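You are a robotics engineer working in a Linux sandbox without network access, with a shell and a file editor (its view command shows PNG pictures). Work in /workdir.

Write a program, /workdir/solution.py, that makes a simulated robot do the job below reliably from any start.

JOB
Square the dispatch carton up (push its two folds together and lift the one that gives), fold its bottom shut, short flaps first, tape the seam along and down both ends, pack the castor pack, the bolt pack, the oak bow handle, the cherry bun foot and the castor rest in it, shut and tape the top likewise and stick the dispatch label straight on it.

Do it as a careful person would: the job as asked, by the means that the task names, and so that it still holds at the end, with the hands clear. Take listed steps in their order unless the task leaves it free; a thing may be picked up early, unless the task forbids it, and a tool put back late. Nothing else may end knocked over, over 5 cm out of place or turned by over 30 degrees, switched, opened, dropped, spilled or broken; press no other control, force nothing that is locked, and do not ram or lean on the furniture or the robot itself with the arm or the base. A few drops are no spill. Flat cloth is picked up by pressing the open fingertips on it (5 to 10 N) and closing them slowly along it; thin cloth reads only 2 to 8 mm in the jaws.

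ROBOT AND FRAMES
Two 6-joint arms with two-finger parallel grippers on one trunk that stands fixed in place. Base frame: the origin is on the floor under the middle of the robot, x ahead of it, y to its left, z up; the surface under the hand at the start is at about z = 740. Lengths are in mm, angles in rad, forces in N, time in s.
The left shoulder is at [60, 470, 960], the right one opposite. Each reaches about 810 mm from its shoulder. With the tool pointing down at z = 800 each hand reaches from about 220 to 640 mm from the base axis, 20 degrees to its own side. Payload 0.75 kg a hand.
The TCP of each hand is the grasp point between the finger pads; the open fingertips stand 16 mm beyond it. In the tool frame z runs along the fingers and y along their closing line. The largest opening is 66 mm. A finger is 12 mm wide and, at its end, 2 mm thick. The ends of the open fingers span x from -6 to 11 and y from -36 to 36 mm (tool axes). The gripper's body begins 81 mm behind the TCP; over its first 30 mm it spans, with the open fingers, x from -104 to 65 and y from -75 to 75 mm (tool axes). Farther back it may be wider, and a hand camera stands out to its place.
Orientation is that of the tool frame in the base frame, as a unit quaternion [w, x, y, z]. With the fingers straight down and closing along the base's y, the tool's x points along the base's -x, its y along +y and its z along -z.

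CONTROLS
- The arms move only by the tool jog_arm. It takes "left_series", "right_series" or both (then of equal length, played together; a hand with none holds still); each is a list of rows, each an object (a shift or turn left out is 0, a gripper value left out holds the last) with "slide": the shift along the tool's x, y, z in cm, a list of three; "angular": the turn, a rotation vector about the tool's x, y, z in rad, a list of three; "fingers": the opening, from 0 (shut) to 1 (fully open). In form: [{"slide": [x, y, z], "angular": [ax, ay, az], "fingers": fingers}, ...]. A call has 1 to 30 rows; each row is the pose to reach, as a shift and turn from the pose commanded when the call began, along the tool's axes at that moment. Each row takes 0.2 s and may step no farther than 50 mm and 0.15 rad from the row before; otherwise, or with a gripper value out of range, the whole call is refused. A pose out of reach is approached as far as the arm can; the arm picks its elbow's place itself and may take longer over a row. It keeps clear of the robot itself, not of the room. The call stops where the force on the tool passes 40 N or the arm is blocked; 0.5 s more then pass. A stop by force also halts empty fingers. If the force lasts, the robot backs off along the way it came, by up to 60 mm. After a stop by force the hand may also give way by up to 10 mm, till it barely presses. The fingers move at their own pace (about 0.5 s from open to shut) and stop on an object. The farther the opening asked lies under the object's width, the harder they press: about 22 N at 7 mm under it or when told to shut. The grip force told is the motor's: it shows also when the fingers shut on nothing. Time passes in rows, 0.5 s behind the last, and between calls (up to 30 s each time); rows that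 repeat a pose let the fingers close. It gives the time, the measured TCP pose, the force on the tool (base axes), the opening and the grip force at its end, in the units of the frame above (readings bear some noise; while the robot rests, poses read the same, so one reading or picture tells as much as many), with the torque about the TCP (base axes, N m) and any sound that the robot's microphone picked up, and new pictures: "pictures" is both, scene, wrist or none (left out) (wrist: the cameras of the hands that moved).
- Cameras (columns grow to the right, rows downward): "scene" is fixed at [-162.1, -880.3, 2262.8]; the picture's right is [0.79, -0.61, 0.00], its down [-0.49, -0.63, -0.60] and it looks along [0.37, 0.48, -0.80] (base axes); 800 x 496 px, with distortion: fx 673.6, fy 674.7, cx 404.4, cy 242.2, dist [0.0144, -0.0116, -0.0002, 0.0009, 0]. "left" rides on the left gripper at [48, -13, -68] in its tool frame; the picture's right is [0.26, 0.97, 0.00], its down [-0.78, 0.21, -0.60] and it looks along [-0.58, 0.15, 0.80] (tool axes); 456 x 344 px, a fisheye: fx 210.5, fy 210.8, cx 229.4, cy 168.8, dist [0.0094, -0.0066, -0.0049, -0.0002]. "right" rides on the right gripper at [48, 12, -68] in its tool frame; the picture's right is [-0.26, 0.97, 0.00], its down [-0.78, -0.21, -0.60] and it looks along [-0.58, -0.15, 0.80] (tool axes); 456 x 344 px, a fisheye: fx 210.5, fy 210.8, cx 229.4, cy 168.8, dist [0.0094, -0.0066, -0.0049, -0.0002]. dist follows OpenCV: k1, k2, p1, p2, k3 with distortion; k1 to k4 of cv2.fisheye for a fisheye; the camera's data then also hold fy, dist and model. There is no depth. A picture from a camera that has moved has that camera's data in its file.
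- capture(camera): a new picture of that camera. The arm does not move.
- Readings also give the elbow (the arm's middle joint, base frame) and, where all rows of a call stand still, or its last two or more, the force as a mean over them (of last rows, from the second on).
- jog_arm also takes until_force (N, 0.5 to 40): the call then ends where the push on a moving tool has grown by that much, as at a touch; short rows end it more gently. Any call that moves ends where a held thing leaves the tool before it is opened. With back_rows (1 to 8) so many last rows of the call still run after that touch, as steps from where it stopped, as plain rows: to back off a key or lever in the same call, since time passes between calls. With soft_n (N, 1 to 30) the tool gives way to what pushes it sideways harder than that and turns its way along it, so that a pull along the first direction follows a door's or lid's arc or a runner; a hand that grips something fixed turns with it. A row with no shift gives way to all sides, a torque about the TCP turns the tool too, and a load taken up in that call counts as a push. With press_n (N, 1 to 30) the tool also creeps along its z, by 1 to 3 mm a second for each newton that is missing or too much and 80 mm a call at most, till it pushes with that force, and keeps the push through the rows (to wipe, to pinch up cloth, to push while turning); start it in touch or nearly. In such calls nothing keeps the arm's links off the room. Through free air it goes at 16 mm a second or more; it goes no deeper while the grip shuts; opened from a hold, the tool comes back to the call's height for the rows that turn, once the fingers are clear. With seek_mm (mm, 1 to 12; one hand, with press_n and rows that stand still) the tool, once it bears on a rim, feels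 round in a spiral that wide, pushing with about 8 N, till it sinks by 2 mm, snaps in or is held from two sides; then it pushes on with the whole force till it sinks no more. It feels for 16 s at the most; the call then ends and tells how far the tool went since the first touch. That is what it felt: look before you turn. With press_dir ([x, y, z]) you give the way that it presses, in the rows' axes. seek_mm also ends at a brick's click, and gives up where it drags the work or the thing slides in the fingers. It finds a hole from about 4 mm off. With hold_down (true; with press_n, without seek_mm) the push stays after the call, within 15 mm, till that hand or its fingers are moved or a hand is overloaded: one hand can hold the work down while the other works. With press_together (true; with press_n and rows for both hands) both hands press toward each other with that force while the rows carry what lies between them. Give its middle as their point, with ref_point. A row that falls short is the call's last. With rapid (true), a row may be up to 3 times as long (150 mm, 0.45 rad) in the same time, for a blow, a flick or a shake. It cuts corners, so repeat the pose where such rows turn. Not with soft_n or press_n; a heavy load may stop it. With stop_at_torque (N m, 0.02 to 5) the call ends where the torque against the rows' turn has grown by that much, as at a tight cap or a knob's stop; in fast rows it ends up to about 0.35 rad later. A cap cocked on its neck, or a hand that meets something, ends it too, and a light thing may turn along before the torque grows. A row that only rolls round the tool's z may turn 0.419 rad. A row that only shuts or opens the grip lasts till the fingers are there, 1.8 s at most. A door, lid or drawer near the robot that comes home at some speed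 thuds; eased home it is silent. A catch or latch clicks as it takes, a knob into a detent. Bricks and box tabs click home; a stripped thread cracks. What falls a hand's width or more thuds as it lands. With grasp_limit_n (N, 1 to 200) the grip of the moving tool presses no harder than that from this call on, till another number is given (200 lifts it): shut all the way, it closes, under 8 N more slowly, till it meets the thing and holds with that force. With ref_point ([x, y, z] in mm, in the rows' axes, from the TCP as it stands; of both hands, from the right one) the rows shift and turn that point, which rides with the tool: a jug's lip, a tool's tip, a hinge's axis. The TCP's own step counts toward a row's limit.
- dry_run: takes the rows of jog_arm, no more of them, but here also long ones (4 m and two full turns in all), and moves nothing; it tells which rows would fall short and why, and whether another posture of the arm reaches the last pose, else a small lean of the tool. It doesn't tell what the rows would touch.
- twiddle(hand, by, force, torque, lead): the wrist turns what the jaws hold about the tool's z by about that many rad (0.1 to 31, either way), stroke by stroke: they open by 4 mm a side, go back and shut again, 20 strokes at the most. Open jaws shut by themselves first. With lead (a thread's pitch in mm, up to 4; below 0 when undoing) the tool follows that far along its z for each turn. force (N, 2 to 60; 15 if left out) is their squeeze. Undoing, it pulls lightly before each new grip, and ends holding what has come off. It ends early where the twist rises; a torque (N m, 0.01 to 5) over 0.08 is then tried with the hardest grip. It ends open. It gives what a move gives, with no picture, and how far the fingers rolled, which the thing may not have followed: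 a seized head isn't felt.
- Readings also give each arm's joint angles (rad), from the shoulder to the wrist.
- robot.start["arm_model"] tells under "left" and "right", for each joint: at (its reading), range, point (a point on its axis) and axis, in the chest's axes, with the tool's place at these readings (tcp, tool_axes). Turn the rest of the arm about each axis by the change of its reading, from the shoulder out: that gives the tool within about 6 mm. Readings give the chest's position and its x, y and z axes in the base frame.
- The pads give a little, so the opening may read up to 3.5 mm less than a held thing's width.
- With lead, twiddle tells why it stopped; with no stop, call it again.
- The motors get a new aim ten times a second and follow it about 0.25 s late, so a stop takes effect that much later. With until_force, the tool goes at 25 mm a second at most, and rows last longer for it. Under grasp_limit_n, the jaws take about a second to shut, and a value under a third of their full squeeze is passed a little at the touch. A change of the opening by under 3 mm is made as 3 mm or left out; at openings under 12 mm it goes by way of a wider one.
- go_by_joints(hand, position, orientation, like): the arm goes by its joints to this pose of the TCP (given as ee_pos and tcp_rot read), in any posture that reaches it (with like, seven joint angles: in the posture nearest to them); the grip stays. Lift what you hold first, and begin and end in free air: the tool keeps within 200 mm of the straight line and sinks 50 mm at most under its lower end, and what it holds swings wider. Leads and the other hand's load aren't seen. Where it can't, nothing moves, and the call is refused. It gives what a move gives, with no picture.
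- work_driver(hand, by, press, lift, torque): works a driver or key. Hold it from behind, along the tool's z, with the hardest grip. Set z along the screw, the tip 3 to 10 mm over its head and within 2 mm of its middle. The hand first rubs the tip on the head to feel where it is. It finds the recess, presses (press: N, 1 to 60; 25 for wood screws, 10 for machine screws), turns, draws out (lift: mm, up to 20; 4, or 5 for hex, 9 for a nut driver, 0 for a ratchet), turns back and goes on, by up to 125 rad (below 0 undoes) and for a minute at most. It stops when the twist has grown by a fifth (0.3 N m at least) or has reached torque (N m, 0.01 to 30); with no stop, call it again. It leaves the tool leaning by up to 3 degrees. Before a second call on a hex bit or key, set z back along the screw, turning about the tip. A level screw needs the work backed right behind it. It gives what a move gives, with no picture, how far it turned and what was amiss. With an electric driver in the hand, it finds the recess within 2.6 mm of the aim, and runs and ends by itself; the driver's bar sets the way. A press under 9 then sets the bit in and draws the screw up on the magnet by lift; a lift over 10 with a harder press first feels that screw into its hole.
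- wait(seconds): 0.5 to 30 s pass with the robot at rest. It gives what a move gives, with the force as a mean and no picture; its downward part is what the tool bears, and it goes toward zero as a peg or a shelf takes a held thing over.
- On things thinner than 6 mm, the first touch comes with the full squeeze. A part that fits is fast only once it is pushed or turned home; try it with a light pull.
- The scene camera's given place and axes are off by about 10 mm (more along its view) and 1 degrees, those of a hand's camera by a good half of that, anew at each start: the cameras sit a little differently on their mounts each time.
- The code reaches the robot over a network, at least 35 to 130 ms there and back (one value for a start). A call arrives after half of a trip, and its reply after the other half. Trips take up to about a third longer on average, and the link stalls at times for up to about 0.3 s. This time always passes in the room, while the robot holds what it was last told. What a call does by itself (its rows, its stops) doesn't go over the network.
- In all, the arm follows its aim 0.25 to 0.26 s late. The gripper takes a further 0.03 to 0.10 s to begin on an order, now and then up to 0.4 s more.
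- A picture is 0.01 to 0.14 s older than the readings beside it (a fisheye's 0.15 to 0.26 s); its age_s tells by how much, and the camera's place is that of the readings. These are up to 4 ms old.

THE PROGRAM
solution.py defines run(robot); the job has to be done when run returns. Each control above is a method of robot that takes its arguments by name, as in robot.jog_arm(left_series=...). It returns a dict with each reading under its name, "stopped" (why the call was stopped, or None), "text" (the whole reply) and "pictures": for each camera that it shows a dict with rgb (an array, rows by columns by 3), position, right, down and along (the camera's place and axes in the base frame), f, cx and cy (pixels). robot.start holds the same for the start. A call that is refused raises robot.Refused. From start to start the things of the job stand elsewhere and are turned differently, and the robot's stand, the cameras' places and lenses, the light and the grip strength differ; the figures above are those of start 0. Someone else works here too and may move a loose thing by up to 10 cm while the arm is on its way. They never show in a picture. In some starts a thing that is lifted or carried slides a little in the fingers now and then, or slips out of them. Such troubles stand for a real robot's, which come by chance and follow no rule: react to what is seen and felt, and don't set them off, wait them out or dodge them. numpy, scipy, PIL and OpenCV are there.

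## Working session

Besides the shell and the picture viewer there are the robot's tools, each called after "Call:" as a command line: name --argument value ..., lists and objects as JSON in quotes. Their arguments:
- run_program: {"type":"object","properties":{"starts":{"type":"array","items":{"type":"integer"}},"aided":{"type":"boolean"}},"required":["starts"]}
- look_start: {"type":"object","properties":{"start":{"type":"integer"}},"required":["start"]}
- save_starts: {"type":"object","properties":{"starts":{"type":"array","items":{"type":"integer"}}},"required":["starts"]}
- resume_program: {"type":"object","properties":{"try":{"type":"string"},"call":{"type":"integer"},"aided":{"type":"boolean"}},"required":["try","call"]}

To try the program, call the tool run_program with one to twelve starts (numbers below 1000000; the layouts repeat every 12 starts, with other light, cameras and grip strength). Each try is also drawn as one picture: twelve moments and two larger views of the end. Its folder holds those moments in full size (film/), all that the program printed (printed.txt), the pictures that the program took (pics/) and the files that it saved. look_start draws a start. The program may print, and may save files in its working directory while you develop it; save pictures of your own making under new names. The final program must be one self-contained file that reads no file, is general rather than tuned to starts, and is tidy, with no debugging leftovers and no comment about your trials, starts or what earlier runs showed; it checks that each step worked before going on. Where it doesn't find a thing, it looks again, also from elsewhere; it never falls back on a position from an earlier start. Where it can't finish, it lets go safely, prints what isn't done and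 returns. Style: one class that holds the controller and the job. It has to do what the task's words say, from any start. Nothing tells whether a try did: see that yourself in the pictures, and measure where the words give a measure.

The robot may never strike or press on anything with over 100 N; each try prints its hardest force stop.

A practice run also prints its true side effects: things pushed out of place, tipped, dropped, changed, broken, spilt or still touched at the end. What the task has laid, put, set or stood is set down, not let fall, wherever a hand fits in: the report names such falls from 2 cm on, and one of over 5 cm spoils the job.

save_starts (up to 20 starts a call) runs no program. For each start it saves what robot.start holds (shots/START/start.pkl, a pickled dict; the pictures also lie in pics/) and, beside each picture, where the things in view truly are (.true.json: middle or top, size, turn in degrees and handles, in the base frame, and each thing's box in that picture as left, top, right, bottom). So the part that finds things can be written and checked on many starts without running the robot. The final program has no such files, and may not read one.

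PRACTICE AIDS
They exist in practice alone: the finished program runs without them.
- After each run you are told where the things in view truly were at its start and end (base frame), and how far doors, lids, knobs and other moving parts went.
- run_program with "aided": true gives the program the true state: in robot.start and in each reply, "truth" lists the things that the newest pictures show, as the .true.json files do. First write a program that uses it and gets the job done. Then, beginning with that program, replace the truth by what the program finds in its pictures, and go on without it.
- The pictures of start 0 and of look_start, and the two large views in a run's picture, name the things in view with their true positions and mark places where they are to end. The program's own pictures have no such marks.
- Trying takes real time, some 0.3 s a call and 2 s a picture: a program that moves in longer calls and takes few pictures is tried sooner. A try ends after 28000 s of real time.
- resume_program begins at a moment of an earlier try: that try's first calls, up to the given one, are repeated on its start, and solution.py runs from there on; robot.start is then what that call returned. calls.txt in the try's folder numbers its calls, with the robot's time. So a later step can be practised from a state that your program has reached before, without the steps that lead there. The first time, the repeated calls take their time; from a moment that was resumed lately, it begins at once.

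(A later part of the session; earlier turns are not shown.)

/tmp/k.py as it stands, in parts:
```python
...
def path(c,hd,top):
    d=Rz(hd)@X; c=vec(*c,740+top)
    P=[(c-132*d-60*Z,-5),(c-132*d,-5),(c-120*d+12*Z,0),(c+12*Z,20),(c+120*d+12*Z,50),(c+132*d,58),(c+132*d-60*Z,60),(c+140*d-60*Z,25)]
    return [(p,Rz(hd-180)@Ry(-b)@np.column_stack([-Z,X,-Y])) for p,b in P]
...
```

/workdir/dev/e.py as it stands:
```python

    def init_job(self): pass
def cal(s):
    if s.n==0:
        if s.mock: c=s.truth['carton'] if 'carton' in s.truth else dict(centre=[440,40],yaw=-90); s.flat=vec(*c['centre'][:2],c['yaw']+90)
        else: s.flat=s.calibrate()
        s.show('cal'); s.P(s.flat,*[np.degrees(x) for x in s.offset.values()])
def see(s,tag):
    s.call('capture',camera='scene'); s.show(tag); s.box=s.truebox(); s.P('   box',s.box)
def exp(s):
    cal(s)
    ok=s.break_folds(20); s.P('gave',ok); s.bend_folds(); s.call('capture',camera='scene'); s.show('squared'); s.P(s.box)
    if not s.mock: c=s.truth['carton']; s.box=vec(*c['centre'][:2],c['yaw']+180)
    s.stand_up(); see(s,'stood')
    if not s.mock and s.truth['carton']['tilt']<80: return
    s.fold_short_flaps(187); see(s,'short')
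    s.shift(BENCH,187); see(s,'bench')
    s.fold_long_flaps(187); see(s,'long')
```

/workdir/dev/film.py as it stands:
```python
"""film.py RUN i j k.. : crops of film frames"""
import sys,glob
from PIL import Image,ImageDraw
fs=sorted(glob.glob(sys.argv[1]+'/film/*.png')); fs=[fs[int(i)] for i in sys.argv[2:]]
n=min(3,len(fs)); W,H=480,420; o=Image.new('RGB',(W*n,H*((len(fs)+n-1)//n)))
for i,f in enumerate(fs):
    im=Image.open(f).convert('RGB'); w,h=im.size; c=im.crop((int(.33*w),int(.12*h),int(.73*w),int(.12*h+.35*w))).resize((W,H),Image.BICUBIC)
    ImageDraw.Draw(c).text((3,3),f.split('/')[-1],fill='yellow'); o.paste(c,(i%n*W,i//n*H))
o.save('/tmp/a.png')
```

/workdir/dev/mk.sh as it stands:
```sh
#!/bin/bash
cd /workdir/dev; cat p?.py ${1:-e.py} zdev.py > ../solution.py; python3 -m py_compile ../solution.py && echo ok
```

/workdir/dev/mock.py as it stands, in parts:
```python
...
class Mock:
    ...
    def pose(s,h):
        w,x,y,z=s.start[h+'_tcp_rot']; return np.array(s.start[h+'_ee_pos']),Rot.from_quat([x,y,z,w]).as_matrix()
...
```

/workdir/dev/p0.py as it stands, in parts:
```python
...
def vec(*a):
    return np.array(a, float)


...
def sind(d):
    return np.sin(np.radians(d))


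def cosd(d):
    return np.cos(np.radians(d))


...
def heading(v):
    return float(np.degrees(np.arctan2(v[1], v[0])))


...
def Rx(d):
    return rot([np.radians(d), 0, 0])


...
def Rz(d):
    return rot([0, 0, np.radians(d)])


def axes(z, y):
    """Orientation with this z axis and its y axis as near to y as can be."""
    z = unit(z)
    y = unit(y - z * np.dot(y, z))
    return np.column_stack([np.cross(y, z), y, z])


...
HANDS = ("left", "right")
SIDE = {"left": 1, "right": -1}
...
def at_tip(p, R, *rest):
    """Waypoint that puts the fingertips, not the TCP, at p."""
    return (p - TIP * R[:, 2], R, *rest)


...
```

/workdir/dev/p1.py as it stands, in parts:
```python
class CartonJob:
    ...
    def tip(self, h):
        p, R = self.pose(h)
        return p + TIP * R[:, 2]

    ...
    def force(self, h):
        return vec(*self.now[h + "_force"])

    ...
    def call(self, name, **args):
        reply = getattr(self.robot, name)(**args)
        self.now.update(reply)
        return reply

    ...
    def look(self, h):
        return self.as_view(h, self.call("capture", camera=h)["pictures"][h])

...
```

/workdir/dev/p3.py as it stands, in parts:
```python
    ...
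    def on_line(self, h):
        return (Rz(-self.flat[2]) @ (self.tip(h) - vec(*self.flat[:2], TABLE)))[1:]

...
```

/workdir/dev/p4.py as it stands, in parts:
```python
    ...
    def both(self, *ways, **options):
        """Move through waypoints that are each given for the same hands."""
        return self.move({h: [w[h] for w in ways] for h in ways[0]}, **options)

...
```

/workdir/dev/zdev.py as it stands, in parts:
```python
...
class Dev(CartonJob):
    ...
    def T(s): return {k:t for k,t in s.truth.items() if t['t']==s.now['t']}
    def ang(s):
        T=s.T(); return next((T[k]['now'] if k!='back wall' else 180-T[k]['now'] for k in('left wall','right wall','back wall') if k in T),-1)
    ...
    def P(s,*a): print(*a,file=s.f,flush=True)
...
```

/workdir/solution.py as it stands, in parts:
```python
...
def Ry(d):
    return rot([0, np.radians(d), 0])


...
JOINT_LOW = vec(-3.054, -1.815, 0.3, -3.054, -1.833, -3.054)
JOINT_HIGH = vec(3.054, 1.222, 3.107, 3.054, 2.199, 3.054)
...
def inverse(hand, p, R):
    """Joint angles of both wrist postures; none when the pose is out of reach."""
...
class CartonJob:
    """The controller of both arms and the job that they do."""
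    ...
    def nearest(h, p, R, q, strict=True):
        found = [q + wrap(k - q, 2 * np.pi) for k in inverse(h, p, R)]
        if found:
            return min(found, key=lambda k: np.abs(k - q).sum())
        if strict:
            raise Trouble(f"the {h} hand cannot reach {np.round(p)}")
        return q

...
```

Call:
run_program --starts '[1,2,6,7]' --aided true

```text
start 1: the program ran to its end; ended at 85 s after 40 calls; force stops 0; side effects: none; picture: runs/033_start1/film.png
truly, at the start (base frame, mm): dispatch carton middle [424.0, 24.0, 742.0], turned -74.0 degrees; castor pack middle [605.0, 327.0, 757.0], turned 137.0 degrees; dispatch carton inside top [381.0, 11.0, 828.0], turned -74.0 degrees; bolt pack middle [493.0, 248.0, 755.0], turned 21.0 degrees; oak bow handle middle [442.0, 413.0, 755.0], turned 50.0 degrees; cherry bun foot middle [310.0, 375.0, 759.0], turned -11.0 degrees; castor rest middle [387.0, 275.0, 749.0], turned 28.0 degrees; dispatch label middle [418.0, -533.0, 815.0], turned -76.0 degrees; dispatch carton front bottom flap middle [334.0, -3.0, 742.0], turned to 0.0 degrees (shut 90.0, open 0.0); dispatch carton back bottom flap middle [382.0, -166.0, 752.0], turned to 0.0 degrees (shut 90.0, open 0.0); dispatch carton left bottom flap middle [328.0, 32.0, 749.0], turned to 0.0 degrees (shut 90.0, open 0.0); dispatch carton back wall middle [472.0, -139.0, 752.0], turned to 178.0 degrees (shut 90.0, open 0.0); dispatch carton left wall middle [414.0, 58.0, 749.0], turned to 2.0 degrees (shut 90.0, open 0.0); dispatch carton front top flap middle [514.0, 50.0, 742.0], turned to 0.0 degrees (shut 90.0, open 0.0); dispatch carton left top flap middle [500.0, 83.0, 749.0], turned to 0.0 degrees (shut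 90.0, open 0.0); dispatch carton back top flap middle [562.0, -112.0, 752.0], turned to 0.0 degrees (shut 90.0, open 0.0)
truly, at the end (base frame, mm): dispatch carton middle [446.0, -42.0, 742.0], turned -71.0 degrees; castor pack middle [605.0, 327.0, 757.0], turned 137.0 degrees; dispatch carton inside top [404.0, -57.0, 828.0], turned -71.0 degrees; bolt pack middle [493.0, 248.0, 755.0], turned 21.0 degrees; oak bow handle middle [442.0, 413.0, 755.0], turned 50.0 degrees; cherry bun foot middle [310.0, 375.0, 759.0], turned -11.0 degrees; castor rest middle [387.0, 275.0, 749.0], turned 28.0 degrees; dispatch label middle [418.0, -533.0, 815.0], turned -76.0 degrees; dispatch carton back bottom flap middle [412.0, -234.0, 752.0], turned to 0.0 degrees (shut 90.0, open 0.0); dispatch carton back wall middle [501.0, -203.0, 752.0], turned to 178.0 degrees (shut 90.0, open 0.0); dispatch carton left top flap middle [520.0, 20.0, 749.0], turned to 0.0 degrees (shut 90.0, open 0.0); dispatch carton front bottom flap middle [357.0, -73.0, 742.0], turned to 0.0 degrees (shut 90.0, open 0.0); dispatch carton back top flap middle [590.0, -173.0, 752.0], turned to 0.0 degrees (shut 90.0, open 0.0); dispatch carton left wall middle [435.0, -9.0, 749.0], turned to 2.0 degrees (shut 90.0, open 0.0); dispatch carton left bottom flap middle [350.0, -38.0, 749.0], turned to 0.0 degrees (shut 90.0, open 0.0); dispatch carton front top flap middle [535.0, -12.0, 742.0], turned to 0.0 degrees (shut 90.0, open 0.0)
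truly, parts that move: dispatch carton front bottom flap turns from 90 (shut) to 0 (open) degrees: 0 at the start, 0 to 0 on the way, 0 at the end; dispatch carton back bottom flap turns from 90 (shut) to 0 (open) degrees: 0 at the start, 0 to 0 on the way, 0 at the end; dispatch carton left bottom flap turns from 90 (shut) to 0 (open) degrees: 0 at the start, 0 to 0 on the way, 0 at the end; dispatch carton back wall turns from 90 (shut) to 0 (open) degrees: 178 at the start, 178 to 178 on the way, 178 at the end; dispatch carton left wall turns from 90 (shut) to 0 (open) degrees: 2 at the start, 2 to 2 on the way, 2 at the end; dispatch carton front top flap turns from 90 (shut) to 0 (open) degrees: 0 at the start, 0 to 0 on the way, 0 at the end; dispatch carton left top flap turns from 90 (shut) to 0 (open) degrees: 0 at the start, 0 to 0 on the way, 0 at the end; dispatch carton back top flap turns from 90 (shut) to 0 (open) degrees: 0 at the start, 0 to 0 on the way, 0 at the end

start 2: the program ran to its end; ended at 84 s after 40 calls; force stops 0; side effects: none; picture: runs/033_start2/film.png
truly, at the start (base frame, mm): dispatch carton middle [503.0, 18.0, 742.0], turned -106.0 degrees; castor pack middle [547.0, 270.0, 757.0], turned 11.0 degrees; dispatch carton inside top [460.0, 31.0, 828.0], turned -106.0 degrees; bolt pack middle [555.0, 387.0, 755.0], turned 56.0 degrees; oak bow handle middle [427.0, 295.0, 755.0], turned -97.0 degrees; cherry bun foot middle [360.0, 216.0, 759.0], turned -51.0 degrees; castor rest middle [354.0, 338.0, 749.0], turned 138.0 degrees; dispatch label middle [678.0, -512.0, 815.0], turned -82.0 degrees; dispatch carton back bottom flap middle [365.0, -118.0, 752.0], turned to 0.0 degrees (shut 90.0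, open 0.0); dispatch carton right bottom flap middle [358.0, -153.0, 745.0], turned to -0.0 degrees (shut 90.0, open 0.0); dispatch carton back wall middle [455.0, -145.0, 752.0], turned to 178.0 degrees (shut 90.0, open 0.0); dispatch carton front bottom flap middle [413.0, 45.0, 742.0], turned to 0.0 degrees (shut 90.0, open 0.0); dispatch carton left bottom flap middle [426.0, 77.0, 749.0], turned to 0.0 degrees (shut 90.0, open 0.0); dispatch carton left wall middle [513.0, 52.0, 749.0], turned to 2.0 degrees (shut 90.0, open 0.0); dispatch carton back top flap middle [545.0, -171.0, 752.0], turned to 0.0 degrees (shut 90.0, open 0.0)
truly, at the end (base frame, mm): dispatch carton middle [375.0, 14.0, 742.0], turned -55.0 degrees; castor pack middle [549.0, 260.0, 762.0], turned -11.0 degrees; dispatch carton inside top [339.0, -12.0, 828.0], turned -55.0 degrees; bolt pack middle [555.0, 387.0, 755.0], turned 56.0 degrees; oak bow handle middle [427.0, 295.0, 755.0], turned -97.0 degrees; cherry bun foot middle [360.0, 216.0, 759.0], turned -51.0 degrees; castor rest middle [354.0, 338.0, 749.0], turned 138.0 degrees; dispatch label middle [678.0, -512.0, 815.0], turned -82.0 degrees; dispatch carton back bottom flap middle [360.0, -127.0, 878.0], turned to 0.2 degrees (shut 90.0, open 0.0); dispatch carton left top flap middle [409.0, 121.0, 811.0], turned to -0.0 degrees (shut 90.0, open 0.0); dispatch carton right bottom flap middle [402.0, -181.0, 808.0], turned to -0.0 degrees (shut 90.0, open 0.0); dispatch carton back wall middle [436.0, -73.0, 878.0], turned to 128.9 degrees (shut 90.0, open 0.0); dispatch carton right wall middle [476.0, -129.0, 809.0], turned to 51.1 degrees (shut 90.0, open 0.0); dispatch carton left wall middle [336.0, 69.0, 811.0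], turned to 51.1 degrees (shut 90.0, open 0.0); dispatch carton back top flap middle [513.0, -20.0, 877.0], turned to 1.4 degrees (shut 90.0, open 0.0); dispatch carton right top flap middle [549.0, -77.0, 809.0], turned to -0.0 degrees (shut 90.0, open 0.0)
truly, parts that move: dispatch carton back bottom flap turns from 90 (shut) to 0 (open) degrees: 0 at the start, 0 to 0.2 on the way, 0.2 at the end; dispatch carton right bottom flap turns from 90 (shut) to 0 (open) degrees: -0 at the start, -0 to -0 on the way, -0 at the end; dispatch carton back wall turns from 90 (shut) to 0 (open) degrees: 178 at the start, 45 to 178 on the way, 128.9 at the end; dispatch carton front bottom flap turns from 90 (shut) to 0 (open) degrees: 0 at the start, 0 to 1.1 on the way, 1.1 at the end; dispatch carton left bottom flap turns from 90 (shut) to 0 (open) degrees: 0 at the start, 0 to 0 on the way, -0 at the end; dispatch carton left wall turns from 90 (shut) to 0 (open) degrees: 2 at the start, 2 to 135 on the way, 51.1 at the end; dispatch carton back top flap turns from 90 (shut) to 0 (open) degrees: 0 at the start, 0 to 1.4 on the way, 1.4 at the end; dispatch carton left top flap turns from 90 (shut) to 0 (open) degrees: 0 at the start, 0 to 0 on the way, -0 at the end

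start 6: the program ran to its end; ended at 86 s after 40 calls; force stops 0; side effects: none; picture: runs/033_start6/film.png
truly, at the start (base frame, mm): dispatch carton middle [490.0, 40.0, 742.0], turned -90.0 degrees; castor pack middle [709.0, 243.0, 757.0], turned -111.0 degrees; dispatch carton inside top [445.0, 40.0, 828.0], turned -90.0 degrees; bolt pack middle [554.0, 308.0, 755.0], turned 55.0 degrees; oak bow handle middle [440.0, 267.0, 755.0], turned -149.0 degrees; cherry bun foot middle [407.0, 397.0, 759.0], turned -148.0 degrees; castor rest middle [327.0, 278.0, 749.0], turned -41.0 degrees; dispatch label middle [575.0, -490.0, 815.0], turned -90.0 degrees; dispatch carton back bottom flap middle [396.0, -130.0, 752.0], turned to 0.0 degrees (shut 90.0, open 0.0); dispatch carton front bottom flap middle [396.0, 40.0, 742.0], turned to 0.0 degrees (shut 90.0, open 0.0); dispatch carton left bottom flap middle [400.0, 75.0, 749.0], turned to 0.0 degrees (shut 90.0, open 0.0); dispatch carton back wall middle [490.0, -130.0, 752.0], turned to 178.0 degrees (shut 90.0, open 0.0); dispatch carton left wall middle [490.0, 75.0, 749.0], turned to 2.0 degrees (shut 90.0, open 0.0); dispatch carton left top flap middle [580.0, 75.0, 749.0], turned to 0.0 degrees (shut 90.0, open 0.0); dispatch carton back top flap middle [584.0, -130.0, 752.0], turned to 0.0 degrees (shut 90.0, open 0.0); dispatch carton front top flap middle [584.0, 40.0, 742.0], turned to 0.0 degrees (shut 90.0, open 0.0)
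truly, at the end (base frame, mm): dispatch carton middle [383.0, 19.0, 742.0], turned -64.0 degrees; castor pack middle [709.0, 243.0, 757.0], turned -111.0 degrees; dispatch carton inside top [343.0, -1.0, 828.0], turned -64.0 degrees; bolt pack middle [554.0, 308.0, 755.0], turned 55.0 degrees; oak bow handle middle [440.0, 267.0, 755.0], turned -149.0 degrees; cherry bun foot middle [407.0, 397.0, 759.0], turned -148.0 degrees; castor rest middle [327.0, 278.0, 749.0], turned -41.0 degrees; dispatch label middle [575.0, -490.0, 815.0], turned -90.0 degrees; dispatch carton left top flap middle [434.0, 119.0, 811.0], turned to -0.0 degrees (shut 90.0, open 0.0); dispatch carton back wall middle [430.0, -77.0, 878.0], turned to 128.9 degrees (shut 90.0, open 0.0); dispatch carton right wall middle [459.0, -139.0, 809.0], turned to 51.1 degrees (shut 90.0, open 0.0); dispatch carton back bottom flap middle [345.0, -118.0, 878.0], turned to 0.1 degrees (shut 90.0, open 0.0); dispatch carton right bottom flap middle [378.0, -178.0, 809.0], turned to -0.0 degrees (shut 90.0, open 0.0); dispatch carton left wall middle [353.0, 80.0, 811.0], turned to 51.1 degrees (shut 90.0, open 0.0); dispatch carton right top flap middle [540.0, -99.0, 809.0], turned to 0.1 degrees (shut 90.0, open 0.0); dispatch carton back top flap middle [514.0, -36.0, 877.0], turned to 1.3 degrees (shut 90.0, open 0.0)
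truly, parts that move: dispatch carton back bottom flap turns from 90 (shut) to 0 (open) degrees: 0 at the start, 0 to 0.1 on the way, 0.1 at the end; dispatch carton front bottom flap turns from 90 (shut) to 0 (open) degrees: 0 at the start, 0 to 0.6 on the way, 0.6 at the end; dispatch carton left bottom flap turns from 90 (shut) to 0 (open) degrees: 0 at the start, 0 to 0 on the way, -0 at the end; dispatch carton back wall turns from 90 (shut) to 0 (open) degrees: 178 at the start, 45 to 178 on the way, 128.9 at the end; dispatch carton left wall turns from 90 (shut) to 0 (open) degrees: 2 at the start, 2 to 135 on the way, 51.1 at the end; dispatch carton left top flap turns from 90 (shut) to 0 (open) degrees: 0 at the start, 0 to 0 on the way, -0 at the end; dispatch carton back top flap turns from 90 (shut) to 0 (open) degrees: 0 at the start, 0 to 1.3 on the way, 1.3 at the end; dispatch carton front top flap turns from 90 (shut) to 0 (open) degrees: 0 at the start, 0 to 1.2 on the way, 1.2 at the end

start 7: the program ran to its end; ended at 85 s after 40 calls; force stops 0; side effects: none; picture: runs/033_start7/film.png
truly, at the start (base frame, mm): dispatch carton middle [386.0, 64.0, 742.0], turned -89.0 degrees; castor pack middle [464.0, 357.0, 757.0], turned 163.0 degrees; dispatch carton inside top [342.0, 64.0, 828.0], turned -89.0 degrees; bolt pack middle [363.0, 249.0, 755.0], turned 115.0 degrees; oak bow handle middle [298.0, 413.0, 755.0], turned -171.0 degrees; cherry bun foot middle [489.0, 244.0, 759.0], turned -170.0 degrees; castor rest middle [571.0, 243.0, 749.0], turned 67.0 degrees; dispatch label middle [606.0, -395.0, 815.0], turned -95.0 degrees; dispatch carton back wall middle [389.0, -105.0, 752.0], turned to 178.0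 degrees (shut 90.0, open 0.0); dispatch carton back bottom flap middle [295.0, -107.0, 752.0], turned to 0.0 degrees (shut 90.0, open 0.0); dispatch carton front bottom flap middle [292.0, 63.0, 742.0], turned to 0.0 degrees (shut 90.0, open 0.0); dispatch carton left wall middle [386.0, 100.0, 749.0], turned to 2.0 degrees (shut 90.0, open 0.0); dispatch carton left bottom flap middle [296.0, 98.0, 749.0], turned to 0.0 degrees (shut 90.0, open 0.0); dispatch carton back top flap middle [482.0, -104.0, 752.0], turned to 0.0 degrees (shut 90.0, open 0.0); dispatch carton front top flap middle [480.0, 66.0, 742.0], turned to 0.0 degrees (shut 90.0, open 0.0); dispatch carton left top flap middle [476.0, 101.0, 749.0], turned to 0.0 degrees (shut 90.0, open 0.0)
truly, at the end (base frame, mm): dispatch carton middle [370.0, 11.0, 742.0], turned -56.0 degrees; castor pack middle [464.0, 357.0, 757.0], turned 163.0 degrees; dispatch carton inside top [333.0, -14.0, 828.0], turned -56.0 degrees; bolt pack middle [304.0, 246.0, 755.0], turned 110.0 degrees; oak bow handle middle [298.0, 413.0, 755.0], turned -171.0 degrees; cherry bun foot middle [489.0, 244.0, 759.0], turned -170.0 degrees; castor rest middle [571.0, 243.0, 749.0], turned 67.0 degrees; dispatch label middle [606.0, -395.0, 815.0], turned -95.0 degrees; dispatch carton back bottom flap middle [351.0, -130.0, 878.0], turned to 0.1 degrees (shut 90.0, open 0.0); dispatch carton back wall middle [429.0, -78.0, 878.0], turned to 129.0 degrees (shut 90.0, open 0.0); dispatch carton left top flap middle [407.0, 118.0, 811.0], turned to -0.0 degrees (shut 90.0, open 0.0); dispatch carton right bottom flap middle [392.0, -184.0, 808.0], turned to -0.0 degrees (shut 90.0, open 0.0); dispatch carton right wall middle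 [467.0, -134.0, 809.0], turned to 51.0 degrees (shut 90.0, open 0.0); dispatch carton left wall middle [332.0, 67.0, 811.0], turned to 51.0 degrees (shut 90.0, open 0.0); dispatch carton back top flap middle [507.0, -26.0, 877.0], turned to 0.6 degrees (shut 90.0, open 0.0); dispatch carton right top flap middle [542.0, -84.0, 808.0], turned to -0.0 degrees (shut 90.0, open 0.0)
truly, parts that move: dispatch carton back wall turns from 90 (shut) to 0 (open) degrees: 178 at the start, 45 to 178 on the way, 129 at the end; dispatch carton back bottom flap turns from 90 (shut) to 0 (open) degrees: 0 at the start, 0 to 0.1 on the way, 0.1 at the end; dispatch carton front bottom flap turns from 90 (shut) to 0 (open) degrees: 0 at the start, 0 to 0.8 on the way, 0.8 at the end; dispatch carton left wall turns from 90 (shut) to 0 (open) degrees: 2 at the start, 2 to 135 on the way, 51 at the end; dispatch carton left bottom flap turns from 90 (shut) to 0 (open) degrees: 0 at the start, 0 to 0 on the way, -0 at the end; dispatch carton back top flap turns from 90 (shut) to 0 (open) degrees: 0 at the start, 0 to 0.6 on the way, 0.6 at the end; dispatch carton front top flap turns from 90 (shut) to 0 (open) degrees: 0 at the start, 0 to 1 on the way, 1 at the end; dispatch carton left top flap turns from 90 (shut) to 0 (open) degrees: 0 at the start, 0 to 0 on the way, -0 at the end
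```

```bash
cd /workdir; for d in $(ls -d runs/* | tail -4); do echo == $d; grep -v "^    [lr] p=" $d/log.txt | cut -c1-150; done
```

```text
== runs/033_start1
[17] cal t=16.6 C[424, 24, 742] y-74 t0 a=2 
[424.3  26.3  16.9] [-0.2  0.1  0.  -0.1  0.3 -0.2] [ 0.8 -0.2  0.5 -0.9 -2.5  1.7]
[22] lift t=32.9 C[427, 22, 742] y-75 t0 a=2 
[23] 55 t=35.4 C[427, 22, 742] y-75 t0 a=2 
[122.3   0.2] [-212.6  146.7]
gave True
[26] hook55 t=42.5 C[427, 22, 742] y-75 t0 a=2 
[28] 90 t=45.3 C[446, -42, 743] y-71 t1 a=2 
[30] 133 t=50.5 C[446, -42, 742] y-71 t0 a=2 
[33] squared t=68.8 C[446, -42, 742] y-71 t0 a=2 
[444.9 -41.4 106.9]
[36] squeeze t=77.1 C[446, -42, 742] y-71 t0 a=2 
[37] turned t=81.7 C[446, -42, 742] y-71 t0 a=2 
[38] down t=83.0 C[446, -42, 742] y-71 t0 a=2 
[40] stood t=84.6 C[446, -42, 742] y-71 t0 a=2 
   box [ 473.5 -122.5  109. ]
real 90 s, sim 85 s
== runs/033_start2
[17] cal t=17.7 C[503, 18, 742] y-106 t0 a=2 
[496.5  19.9 -15.8] [-1.8 -0.4  0.4  4.8  1.6  0.2] [-1.  -1.   1.   4.4 -0.5 -0.6]
[22] lift t=33.7 C[503, 20, 742] y-107 t0 a=15.1 
[23] 55 t=36.1 C[503, 19, 746] y-107 t2 a=50.7 
[123.2   1.1] [-221.9  147.1]
gave True
[26] hook55 t=43.2 C[504, 18, 742] y-106 t0 a=52.1 
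[28] 90 t=46.0 C[491, -37, 743] y-108 t1 a=85.6 
[30] 133 t=51.2 C[470, -64, 742] y-106 t0 a=135 
[33] squared t=69.6 C[465, -75, 742] y-106 t0 a=93.8 
[477.2 -48.1  74.2]
[36] squeeze t=76.7 a=88.9 
[37] turned t=81.5 a=60 
[38] down t=82.8 a=48.9 
[40] stood t=84.3 C[375, 14, 742] y-55 t0 a=51 
   box [406. -30. 125.]
real 109 s, sim 84 s
== runs/033_start6
[17] cal t=18.2 C[490, 40, 742] y-90 t0 a=2 
[481.1  44.9   1.2] [-1.6 -0.2 -0.1  3.   3.7  0.8] [ 0.6 -1.   1.2  1.1 -2.2 -4.6]
[22] lift t=34.0 C[490, 44, 742] y-90 t0 a=14 
[23] 55 t=36.5 C[491, 42, 746] y-91 t2 a=51.1 
[123.1   1.2] [-222.7  145.5]
gave True
[26] hook55 t=43.6 C[491, 40, 742] y-91 t0 a=56.8 
[28] 90 t=46.5 C[490, -51, 742] y-92 t0 a=92.4 
[30] 133 t=51.9 C[487, -55, 742] y-91 t0 a=135 
[33] squared t=70.3 C[484, -58, 742] y-91 t0 a=93.7 
[483.  -44.6  91.2]
[36] squeeze t=78.2 C[486, -60, 742] y-91 t0 a=89.1 
[37] turned t=82.9 C[383, 18, 742] y-64 t0 a=57.9 
[38] down t=84.1 C[383, 19, 742] y-64 t0 a=48.8 
[40] stood t=85.7 C[383, 19, 742] y-64 t0 a=51.1 
   box [406.5 -29.  116. ]
real 107 s, sim 86 s
== runs/033_start7
[17] cal t=17.6 C[386, 64, 742] y-89 t0 a=2 
[385.6  63.2   0.9] [ 0.7  0.2 -0.1 -1.5 -0.4  1.3] [ 2.5 -0.1  0.4 -6.  -1.8 -1.1]
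[22] lift t=33.1 C[385, 63, 742] y-88 t0 a=14.6 
[23] 55 t=35.6 C[384, 59, 744] y-88 t1 a=55 
[121.   1.] [-221.   147.5]
gave True
[26] hook55 t=42.8 C[385, 59, 742] y-88 t0 a=57.5 
[28] 90 t=45.7 C[386, -7, 743] y-89 t1 a=91.7 
[30] 133 t=50.9 C[385, -10, 742] y-89 t0 a=135 
[33] squared t=69.2 C[382, -16, 742] y-88 t0 a=93.7 
[386.7  -9.2  90.9]
[36] squeeze t=77.1 C[386, -17, 742] y-88 t0 a=90 
[37] turned t=81.5 C[370, 11, 742] y-56 t0 a=55.5 
[38] down t=82.7 C[370, 11, 742] y-56 t0 a=45.7 
[40] stood t=84.5 C[370, 11, 742] y-56 t0 a=51 
   box [399.5 -33.5 124. ]
real 111 s, sim 84 s
```

```bash
cd /workdir
python3 - <<'E'
p=open('/workdir/dev/e.py').read()
open('/workdir/dev/e_full.py','w').write(p)
p=p[:p.index('def exp(s)')]+'''def exp(s):
    def hands(k):
        m=vec(390,-20,740+135+60*sind(135*k)-25*k); roll=90+90*k; o={}
        for h in HANDS:
            tilt=15*sind(roll)-33*cosd(roll); a,b,c=(Rz(90)@Rx(roll)).T; inw=-SIDE[h]*a
            R=axes(inw*cosd(tilt)+c*sind(tilt),s.goal[h][1][:,1]@b*b); o[h]=at_tip(m-inw*122+52*b,R,44,7*inw)
        return o
    s.P([s.pose(h)[1][:,0] for h in HANDS]); s.look('left'); s.look('right')
    for k in np.arange(.31,.5,.025):
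        s.both(hands(k),step=25); s.call('capture',camera='scene'); T=s.T()
        s.P(round(90*k),s.ang(),[T[n]['centre'] for n in('left wall','right wall') if n in T],s.tip('left'),s.tip('right'),s.force('left'),s.force('right'))
        if s.tip('left')[1]-s.tip('right')[1]<228: break
'''
open('/workdir/dev/e.py','w').write(p)
E
dev/mk.sh && python3 dev/mock.py runs/031_start3 48; grep -v "^\[2[6-9]\|^\[3" runs/033_start1/log.txt | sed -n 3,8p | cut -c1-150;  grep -A2 "lift" runs/033_start7/log.txt | cut -c1-150
```

```text
ok
real 0 s, sim 139 s
[22] lift t=32.9 C[427, 22, 742] y-75 t0 a=2 
    l p=[362.1 143.6 754. ] e=[ 1.3 -5.7  0.1] re=[-0.3 -0.4 -0.6] F=[0.2 8.9 8. ] g=0.0
    r p=[ 451.2 -188.8  804.1] e=[-30.8  60.5   3.1] re=[2.3 0.4 6. ] F=[ 0.6 -1.  -0.9] g=0.0
[23] 55 t=35.4 C[427, 22, 742] y-75 t0 a=2 
    r p=[ 463.  -193.5  900.5] e=[-4.7  8.8  0.4] re=[0.3 0.1 0.6] F=[-0.3 -0.6 -1.3] g=0.0
[122.3   0.2] [-212.6  146.7]
[22] lift t=33.1 C[385, 63, 742] y-88 t0 a=14.6 
    l p=[354.5 191.3 757.3] e=[-4.  -4.8 -0.4] re=[ 0.2  0.  -1. ] F=[-1.6 18.7  8.9] g=0.0
    r p=[ 367.7 -225.1  803.7] e=[ 2.6 -4.7  2.7] re=[-0.6 -0.   0.1] F=[ -2.8 -25.6   4.6] g=0.0
```

Call:
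resume_program --try "031_start3" --call 48 --aided true

```text
start 3: the program ran to its end; ended at 142 s after 12 calls; force stops 0; side effects: none; picture: runs/034_start3/film.png
truly, at the start (base frame, mm): dispatch carton middle [491.0, 16.0, 742.0], turned -111.0 degrees; castor pack middle [646.0, 286.0, 757.0], turned -155.0 degrees; dispatch carton inside top [449.0, 32.0, 828.0], turned -111.0 degrees; bolt pack middle [469.0, 292.0, 755.0], turned 47.0 degrees; oak bow handle middle [533.0, 409.0, 755.0], turned 169.0 degrees; cherry bun foot middle [372.0, 220.0, 759.0], turned -95.0 degrees; castor rest middle [377.0, 318.0, 749.0], turned 26.0 degrees; dispatch label middle [580.0, -527.0, 815.0], turned -94.0 degrees; dispatch carton back bottom flap middle [342.0, -108.0, 752.0], turned to 0.0 degrees (shut 90.0, open 0.0); dispatch carton back wall middle [429.0, -142.0, 752.0], turned to 178.0 degrees (shut 90.0, open 0.0); dispatch carton front bottom flap middle [403.0, 50.0, 742.0], turned to 0.0 degrees (shut 90.0, open 0.0); dispatch carton back top flap middle [517.0, -176.0, 752.0], turned to 0.0 degrees (shut 90.0, open 0.0); dispatch carton left bottom flap middle [420.0, 81.0, 749.0], turned to 0.0 degrees (shut 90.0, open 0.0); dispatch carton left wall middle [503.0, 49.0, 749.0], turned to 2.0 degrees (shut 90.0, open 0.0); dispatch carton front top flap middle [578.0, -18.0, 742.0], turned to 0.0 degrees (shut 90.0, open 0.0); dispatch carton left top flap middle [587.0, 16.0, 749.0], turned to 0.0 degrees (shut 90.0, open 0.0)
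truly, at the end (base frame, mm): castor pack middle [646.0, 286.0, 757.0], turned -155.0 degrees; bolt pack middle [469.0, 292.0, 755.0], turned 47.0 degrees; oak bow handle middle [533.0, 409.0, 755.0], turned 169.0 degrees; cherry bun foot middle [372.0, 220.0, 759.0], turned -95.0 degrees; castor rest middle [377.0, 318.0, 749.0], turned 26.0 degrees; dispatch label middle [580.0, -527.0, 815.0], turned -94.0 degrees; dispatch carton back top flap middle [449.0, 31.0, 913.0], turned to 1.5 degrees (shut 90.0, open 0.0); dispatch carton back wall middle [369.0, -18.0, 916.0], turned to 95.1 degrees (shut 90.0, open 0.0); dispatch carton right wall middle [428.0, -117.0, 830.0], turned to 84.9 degrees (shut 90.0, open 0.0); dispatch carton left top flap middle [376.0, 138.0, 828.0], turned to -0.0 degrees (shut 90.0, open 0.0); dispatch carton right bottom flap middle [351.0, -164.0, 831.0], turned to 0.0 degrees (shut 90.0, open 0.0); dispatch carton back bottom flap middle [289.0, -68.0, 918.0], turned to 0.1 degrees (shut 90.0, open 0.0); dispatch carton left wall middle [299.0, 91.0, 830.0], turned to 84.9 degrees (shut 90.0, open 0.0); dispatch carton right top flap middle [504.0, -69.0, 827.0], turned to 0.0 degrees (shut 90.0, open 0.0); dispatch carton left bottom flap middle [224.0, 42.0, 832.0], turned to 1.4 degrees (shut 90.0, open 0.0); dispatch carton front top flap middle [438.0, 42.0, 742.0], turned to 1.2 degrees (shut 90.0, open 0.0)
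truly, parts that move: dispatch carton back bottom flap turns from 90 (shut) to 0 (open) degrees: 0 at the start, 0 to 0.1 on the way, 0.1 at the end; dispatch carton back wall turns from 90 (shut) to 0 (open) degrees: 178 at the start, 90.1 to 178 on the way, 95.1 at the end; dispatch carton front bottom flap turns from 90 (shut) to 0 (open) degrees: 0 at the start, 0 to 0 on the way, 0 at the end; dispatch carton back top flap turns from 90 (shut) to 0 (open) degrees: 0 at the start, 0 to 1.5 on the way, 1.5 at the end; dispatch carton left bottom flap turns from 90 (shut) to 0 (open) degrees: 0 at the start, 0 to 1.4 on the way, 1.4 at the end; dispatch carton left wall turns from 90 (shut) to 0 (open) degrees: 2 at the start, 2 to 89.9 on the way, 84.9 at the end; dispatch carton front top flap turns from 90 (shut) to 0 (open) degrees: 0 at the start, 0 to 1.2 on the way, 1.2 at the end; dispatch carton left top flap turns from 90 (shut) to 0 (open) degrees: 0 at the start, 0 to 0 on the way, -0 at the end
```

```bash
cd /workdir; cut -c1-220 $(dev/L)/log.txt | head -44; ls $(dev/L)/pics | grep png | tr '\n' ' '
```

```text
resumed 48 0.3
[array([-0.8, -0.5,  0.4]), array([ 0.8, -0.5, -0.4])]
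28 85.1 [[385.0, 97.0, 902.0], [401.0, -146.0, 913.0]] [414.4 103.5 946. ] [ 421.6 -151.   951.7] [ 0.9  7.5 -2.9] [  1.  -10.4  -2.3]
30 85.1 [[385.0, 98.0, 905.0], [402.0, -145.0, 915.0]] [416.1 104.1 947.6] [ 423.8 -150.4  952.9] [-1.6  9.2 -3.2] [ 1.1 -9.7 -2.3]
32 85.3 [[386.0, 99.0, 905.0], [401.0, -144.0, 916.0]] [419.  105.3 947.6] [ 424.7 -149.5  952.7] [-1.5 11.5 -3.2] [  1.2 -10.5  -1.6]
35 80.2 [[374.0, 97.0, 889.0], [402.0, -143.0, 917.0]] [420.8 104.2 950.4] [ 427.1 -149.4  952.7] [ 0.3  7.2 -3. ] [ 0.4 -7.  -2.8]
37 85.1 [[298.0, 91.0, 831.0], [426.0, -116.0, 830.0]] [409.3  88.6 957.9] [ 410.9 -129.4  956.6] [-0.5  0.6 -2.2] [ 0.2 -0.1 -2.3]
real 14 s, sim 142 s
069_left.png 070_right.png 072_scene.png 074_scene.png 076_scene.png 078_scene.png 080_scene.png 
```

```bash
cd /workdir
cat > dev/scan.py <<'E'
import sys; sys.path.insert(0,'/workdir')
from solution import *
def margin(h,ways):
    best=(-99,None)
    for q in inverse(h,*ways[0][:2]):
        m=9; q0=q; which=None
        for w in ways:
            r=CartonJob.nearest(h,w[0],w[1],q,False)
            if r is q and w is not ways[0]: m=-1.7; which='reach'; break
            q=r; mm=np.minimum(q-JOINT_LOW,JOINT_HIGH-q)
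            if mm.min()<m: m=mm.min(); which=int(mm.argmin())
        best=max(best,(round(np.degrees(m)),which),key=lambda b:b[0])
    return best
def gunways(c,head,rim,rolled,gam=51,b1=-3,b2=55,L=180):
    u=vec(sind(gam)*(1 if rolled else -1),0,cosd(gam)); v=-Y if rolled else Y; A=np.column_stack([u,v,np.cross(u,v)]); r=L*u-33*v
    t=Rz(head)@X; o=[]
    for a,z,b in [(-150,-50,b1),(-131,-50,b1),(-131,0,b1),(-120,12,b1),(-60,12,10),(0,12,25),(60,12,40),(120,12,b2),(131,0,b2),(131,-55,b2),(135,-55,25)]:
        R=Rz(head+180)@Ry(-b)@np.column_stack([-Z,X,-Y])@A.T
        o.append((vec(*c,740+rim+z)+a*t-R@r,R))
    return o
def endway(h,c,head,z,tilt):
    inw=-SIDE[h]*Rz(head)@X
    return max((margin(h,[at_tip(vec(*c,z)-inw*122,axes(inw*cosd(tilt)-Z*sind(tilt),s*Rz(head)@Y))]) for s in(1,-1)),key=lambda b:b[0])
if __name__=='__main__':
  for head in (90,105,115,125,135):
    for c in ((350,-100),(390,-80),(390,-30),(440,-60),(440,-120)):
        print(head,c,'gun rolled',[margin('right',gunways(c,head,rim,1)) for rim in(187,105)],'plain',[margin('right',gunways(c,head,rim,0))[0] for rim in(187,105)],'ends',[endway('right',c,head,z,20)[0] for z in(876,825)])
E
python3 dev/scan.py
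```

```text
90 (350, -100) gun rolled [(-97, 'reach'), (-97, 'reach')] plain [-97, -97] ends [45, 39]
90 (390, -80) gun rolled [(-97, 'reach'), (-97, 'reach')] plain [-97, -97] ends [45, 36]
90 (390, -30) gun rolled [(-97, 'reach'), (-97, 'reach')] plain [-97, -97] ends [44, 35]
90 (440, -60) gun rolled [(-97, 'reach'), (-97, 'reach')] plain [-97, -97] ends [39, 31]
90 (440, -120) gun rolled [(-97, 'reach'), (-97, 'reach')] plain [-97, -97] ends [40, 32]
105 (350, -100) gun rolled [(-97, 'reach'), (-97, 'reach')] plain [-97, -97] ends [40, 32]
105 (390, -80) gun rolled [(-97, 'reach'), (-97, 'reach')] plain [-97, -97] ends [35, 28]
105 (390, -30) gun rolled [(-97, 'reach'), (-97, 'reach')] plain [-97, -97] ends [34, 27]
105 (440, -60) gun rolled [(-97, 'reach'), (-97, 'reach')] plain [-97, -97] ends [28, 21]
105 (440, -120) gun rolled [(-97, 'reach'), (-97, 'reach')] plain [-97, -97] ends [29, 23]
115 (350, -100) gun rolled [(-97, 'reach'), (-97, 'reach')] plain [-97, -97] ends [34, 26]
115 (390, -80) gun rolled [(-97, 'reach'), (-97, 'reach')] plain [-97, -97] ends [28, 21]
115 (390, -30) gun rolled [(-97, 'reach'), (-97, 'reach')] plain [-97, -97] ends [26, 19]
115 (440, -60) gun rolled [(-97, 'reach'), (-97, 'reach')] plain [-97, -97] ends [19, 13]
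115 (440, -120) gun rolled [(-97, 'reach'), (-97, 'reach')] plain [-97, -97] ends [21, 14]
125 (350, -100) gun rolled [(3, 2), (11, 1)] plain [-60, -73] ends [26, 20]
125 (390, -80) gun rolled [(-97, 'reach'), (2, 2)] plain [-97, -67] ends [19, 13]
125 (390, -30) gun rolled [(-97, 'reach'), (-97, 'reach')] plain [-97, -97] ends [16, 10]
125 (440, -60) gun rolled [(-97, 'reach'), (-97, 'reach')] plain [-97, -97] ends [5, -1]
125 (440, -120) gun rolled [(22, 1), (17, 1)] plain [-54, -68] ends [9, 3]
135 (350, -100) gun rolled [(31, 1), (25, 1)] plain [-60, -74] ends [17, 11]
135 (390, -80) gun rolled [(28, 1), (22, 1)] plain [-54, -69] ends [6, 0]
135 (390, -30) gun rolled [(-97, 'reach'), (8, 1)] plain [-97, -62] ends [-1, -7]
135 (440, -60) gun rolled [(23, 1), (17, 1)] plain [-47, -62] ends [-99, -99]
135 (440, -120) gun rolled [(37, 1), (29, 1)] plain [-52, -70] ends [-99, -99]
```

```bash
cd /workdir; python3 - <<'E'
import sys,pickle,numpy as np
sys.path.insert(0,'.'); from solution import *
for st in (1,2,6,7):
    d=f'runs/033_start{st}'; r=pickle.load(open(d+'/rec.pkl','rb')); sn=pickle.load(open(d+'/snaps/17.pkl','rb'))[1]
    s=CartonJob.__new__(CartonJob); s.__dict__.update(sn)
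    o=''
    for i in (18,19,20,21):
        s.now=r[i]; o+=f" | {s.on_line('left')} {s.on_line('right')} F{s.force('right')}"
    print(st,o)
E
```

```text
1  | [132.5  21.3] [-292.2   26.4] F[-3.3  1.3  9.8] | [128.1   0. ] [-285.     7.2] F[ 0.6  3.7 12.8] | [128.1  -0.1] [-295.7   12.5] F[ 3.3  0.3 -1.2] | [122.2   0.2] [-212.4   48.1] F[ 0.6 -1.  -0.9]
2  | [132.5  20.7] [-301.5   19.6] F[1.3 0.2 0.8] | [127.6   1. ] [-302.5    2.3] F[-9.3 -7.  22.9] | [127.7   1. ] [-302.5    7.8] F[ 0.6 -0.1 -1.3] | [122.3   0.9] [-282.8   48.1] F[ -8.5 -21.3   4.1]
6  | [133.5  20.4] [-302.3   20.7] F[1.5 0.4 0.9] | [128.9   1.4] [-301.7    2.7] F[-4.1 -5.  12.6] | [128.9   1.4] [-301.9    8. ] F[ 0.1  0.1 -1.5] | [123.4   1.1] [-282.4   46.6] F[ -3.6 -23.5   3.2]
7  | [133.2  18.7] [-302.2   20.1] F[1.6 0.1 0.8] | [125.3   3.9] [-301.6    0.4] F[-6.7 -7.4 16.6] | [125.9   3.5] [-301.1    7.6] F[ 0.7  0.7 -2.3] | [120.6   3.4] [-287.6   47.7] F[ -2.8 -25.6   4.6]
```

```bash
cd /workdir; ls runs/033_start1/film | tr '\n' ' '; python3 - <<'E'
import sys,pickle,numpy as np,json,glob
sys.path.insert(0,'.'); from solution import *
for st in range(12):
    T={}
    for f in glob.glob(f'shots/{st}/pics/*.true.json'): T.update({t['name']:t for t in json.load(open(f))['things']})
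    g=T.get('red tape gun'); c=T.get('dispatch carton'); w=T.get('dispatch carton back wall'); l=T.get('dispatch carton left wall')
    if not g or not(c or w): print(st,'-',bool(g),bool(c),bool(w)); continue
    if c: C=Rz(c['yaw']+90); o=vec(*c['centre'])
    else:
        hd=heading(vec(*l['centre'])-vec(*w['centre'])); C=Rz(hd-90); o=vec(*w['centre'])+170*C@Y
    u=Rz(heading(vec(*g['centre'])-vec(*g['handles'][0]))-10.8)
    roller=vec(*g['centre'])+u@vec(142,-51,0)
    f=lambda p:(C.T@(p-o))[:2].round()
    its=[f(vec(*T[k]['centre'])) for k in T if 'carton' not in k and 'gun' not in k and 'label' not in k]
    print(st,o[:2].round(),round(heading(C@X)),'roll',f(roller+u@vec(-105,59,0)),'hend',f(roller+u@vec(-295,33,0)),g['size'],'nearest item',min(its,key=lambda p:p[1]),'miny',min(T[k]['centre'][1] for k in T if 'carton' not in k and 'gun' not in k and 'label' not in k))
E
python3 dev/film.py runs/033_start1 3 4 && echo done
```

```text
00_0s.png 01_8s.png 02_14s.png 03_33s.png 04_38s.png 05_45s.png 06_50s.png 07_66s.png 08_69s.png 09_82s.png 10_85s.png 11_85s.png 0 - False False True
1 - False True True
2 - False True True
3 - False True True
4 - False True True
5 - False True True
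6 - False True True
7 - False True True
8 - False False True
9 - False False True
10 - False True True
11 - False True True
done
```

View /tmp/a.png

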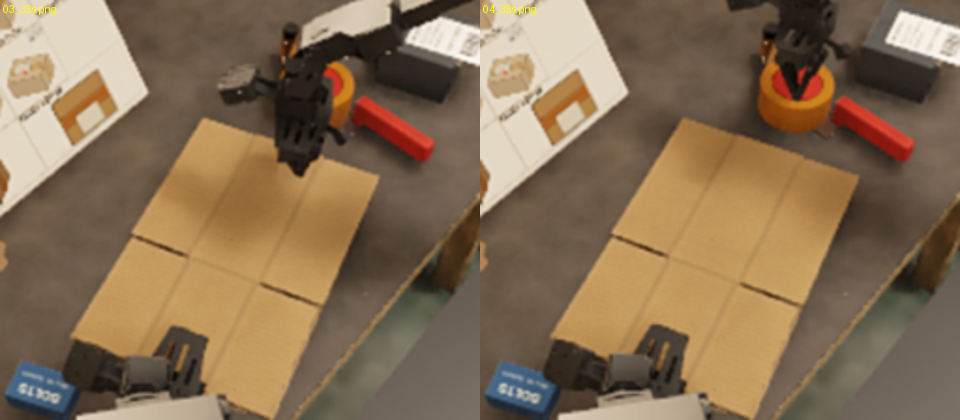

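```bash
cd /workdir; python3 - <<'E'
import sys,pickle,numpy as np,json,glob
sys.path.insert(0,'.'); from solution import *
seen=set()
for f in sorted(glob.glob('runs/*/rec.pkl'))[::-1]:
    st=int(f.split('start')[1].split('/')[0].split('_')[0])%12
    if st in seen: continue
    T={}
    for x in pickle.load(open(f,'rb'))[:17][::-1]: T.update({t['name']:t for t in x.get('truth') or []})
    g=T.get('red tape gun'); c=T.get('dispatch carton')
    if not g or not c or T.get('dispatch carton left wall',{}).get('now')!=2: continue
    seen.add(st); C=Rz(c['yaw']+90); o=vec(*c['centre'])
    u=Rz(heading(vec(*g['centre'])-vec(*g['handles'][0]))-10.8)
    roller=vec(*g['centre'])+u@vec(142,-51,0)
    f=lambda p:(C.T@(p-o))[:2].round()
    its=[f(vec(*T[k]['centre'])) for k in T if 'carton' not in k and 'gun' not in k and 'label' not in k and 'centre' in T[k]]
    print(st,o[:2].round(),round(heading(C@X)),'gun',g['centre'],'roll',f(roller+u@vec(-105,59,0)),'hend',f(roller+u@vec(-295,33,0)),g['size'],'nearest item',min(its,key=lambda p:p[1]))
E
```

```text
7 [386.  64.] 1 gun [392.0, -321.0, 769.0] roll [  37. -384.] hend [-155. -376.] [307.0, 125.0, 58.0] nearest item [188. 176.]
6 [490.  40.] 0 gun [499.0, -350.0, 769.0] roll [  46. -382.] hend [-144. -407.] [307.0, 125.0, 58.0] nearest item [219. 203.]
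2 [503.  18.] -16 gun [566.0, -341.0, 769.0] roll [ 195. -315.] hend [  11. -367.] [307.0, 125.0, 58.0] nearest item [-192.  151.]
1 [424.  24.] 16 gun [490.0, -340.0, 769.0] roll [   1. -369.] hend [-190. -349.] [307.0, 125.0, 58.0] nearest item [128. 196.]
3 [491.  16.] -21 gun [560.0, -361.0, 769.0] roll [ 229. -304.] hend [  69. -409.] [307.0, 125.0, 58.0] nearest item [-184.  148.]
10 [440.  40.] 0 gun [449.0, -349.0, 769.0] roll [  46. -381.] hend [-144. -407.] [307.0, 125.0, 58.0] nearest item [-11. 183.]
4 [408.  36.] -6 gun [422.0, -350.0, 769.0] roll [  91. -372.] hend [ -97. -410.] [307.0, 125.0, 58.0] nearest item [-70. 188.]
5 [445.  53.] -2 gun [510.0, -318.0, 769.0] roll [ 114. -358.] hend [ -73. -399.] [307.0, 125.0, 58.0] nearest item [-35. 177.]
```

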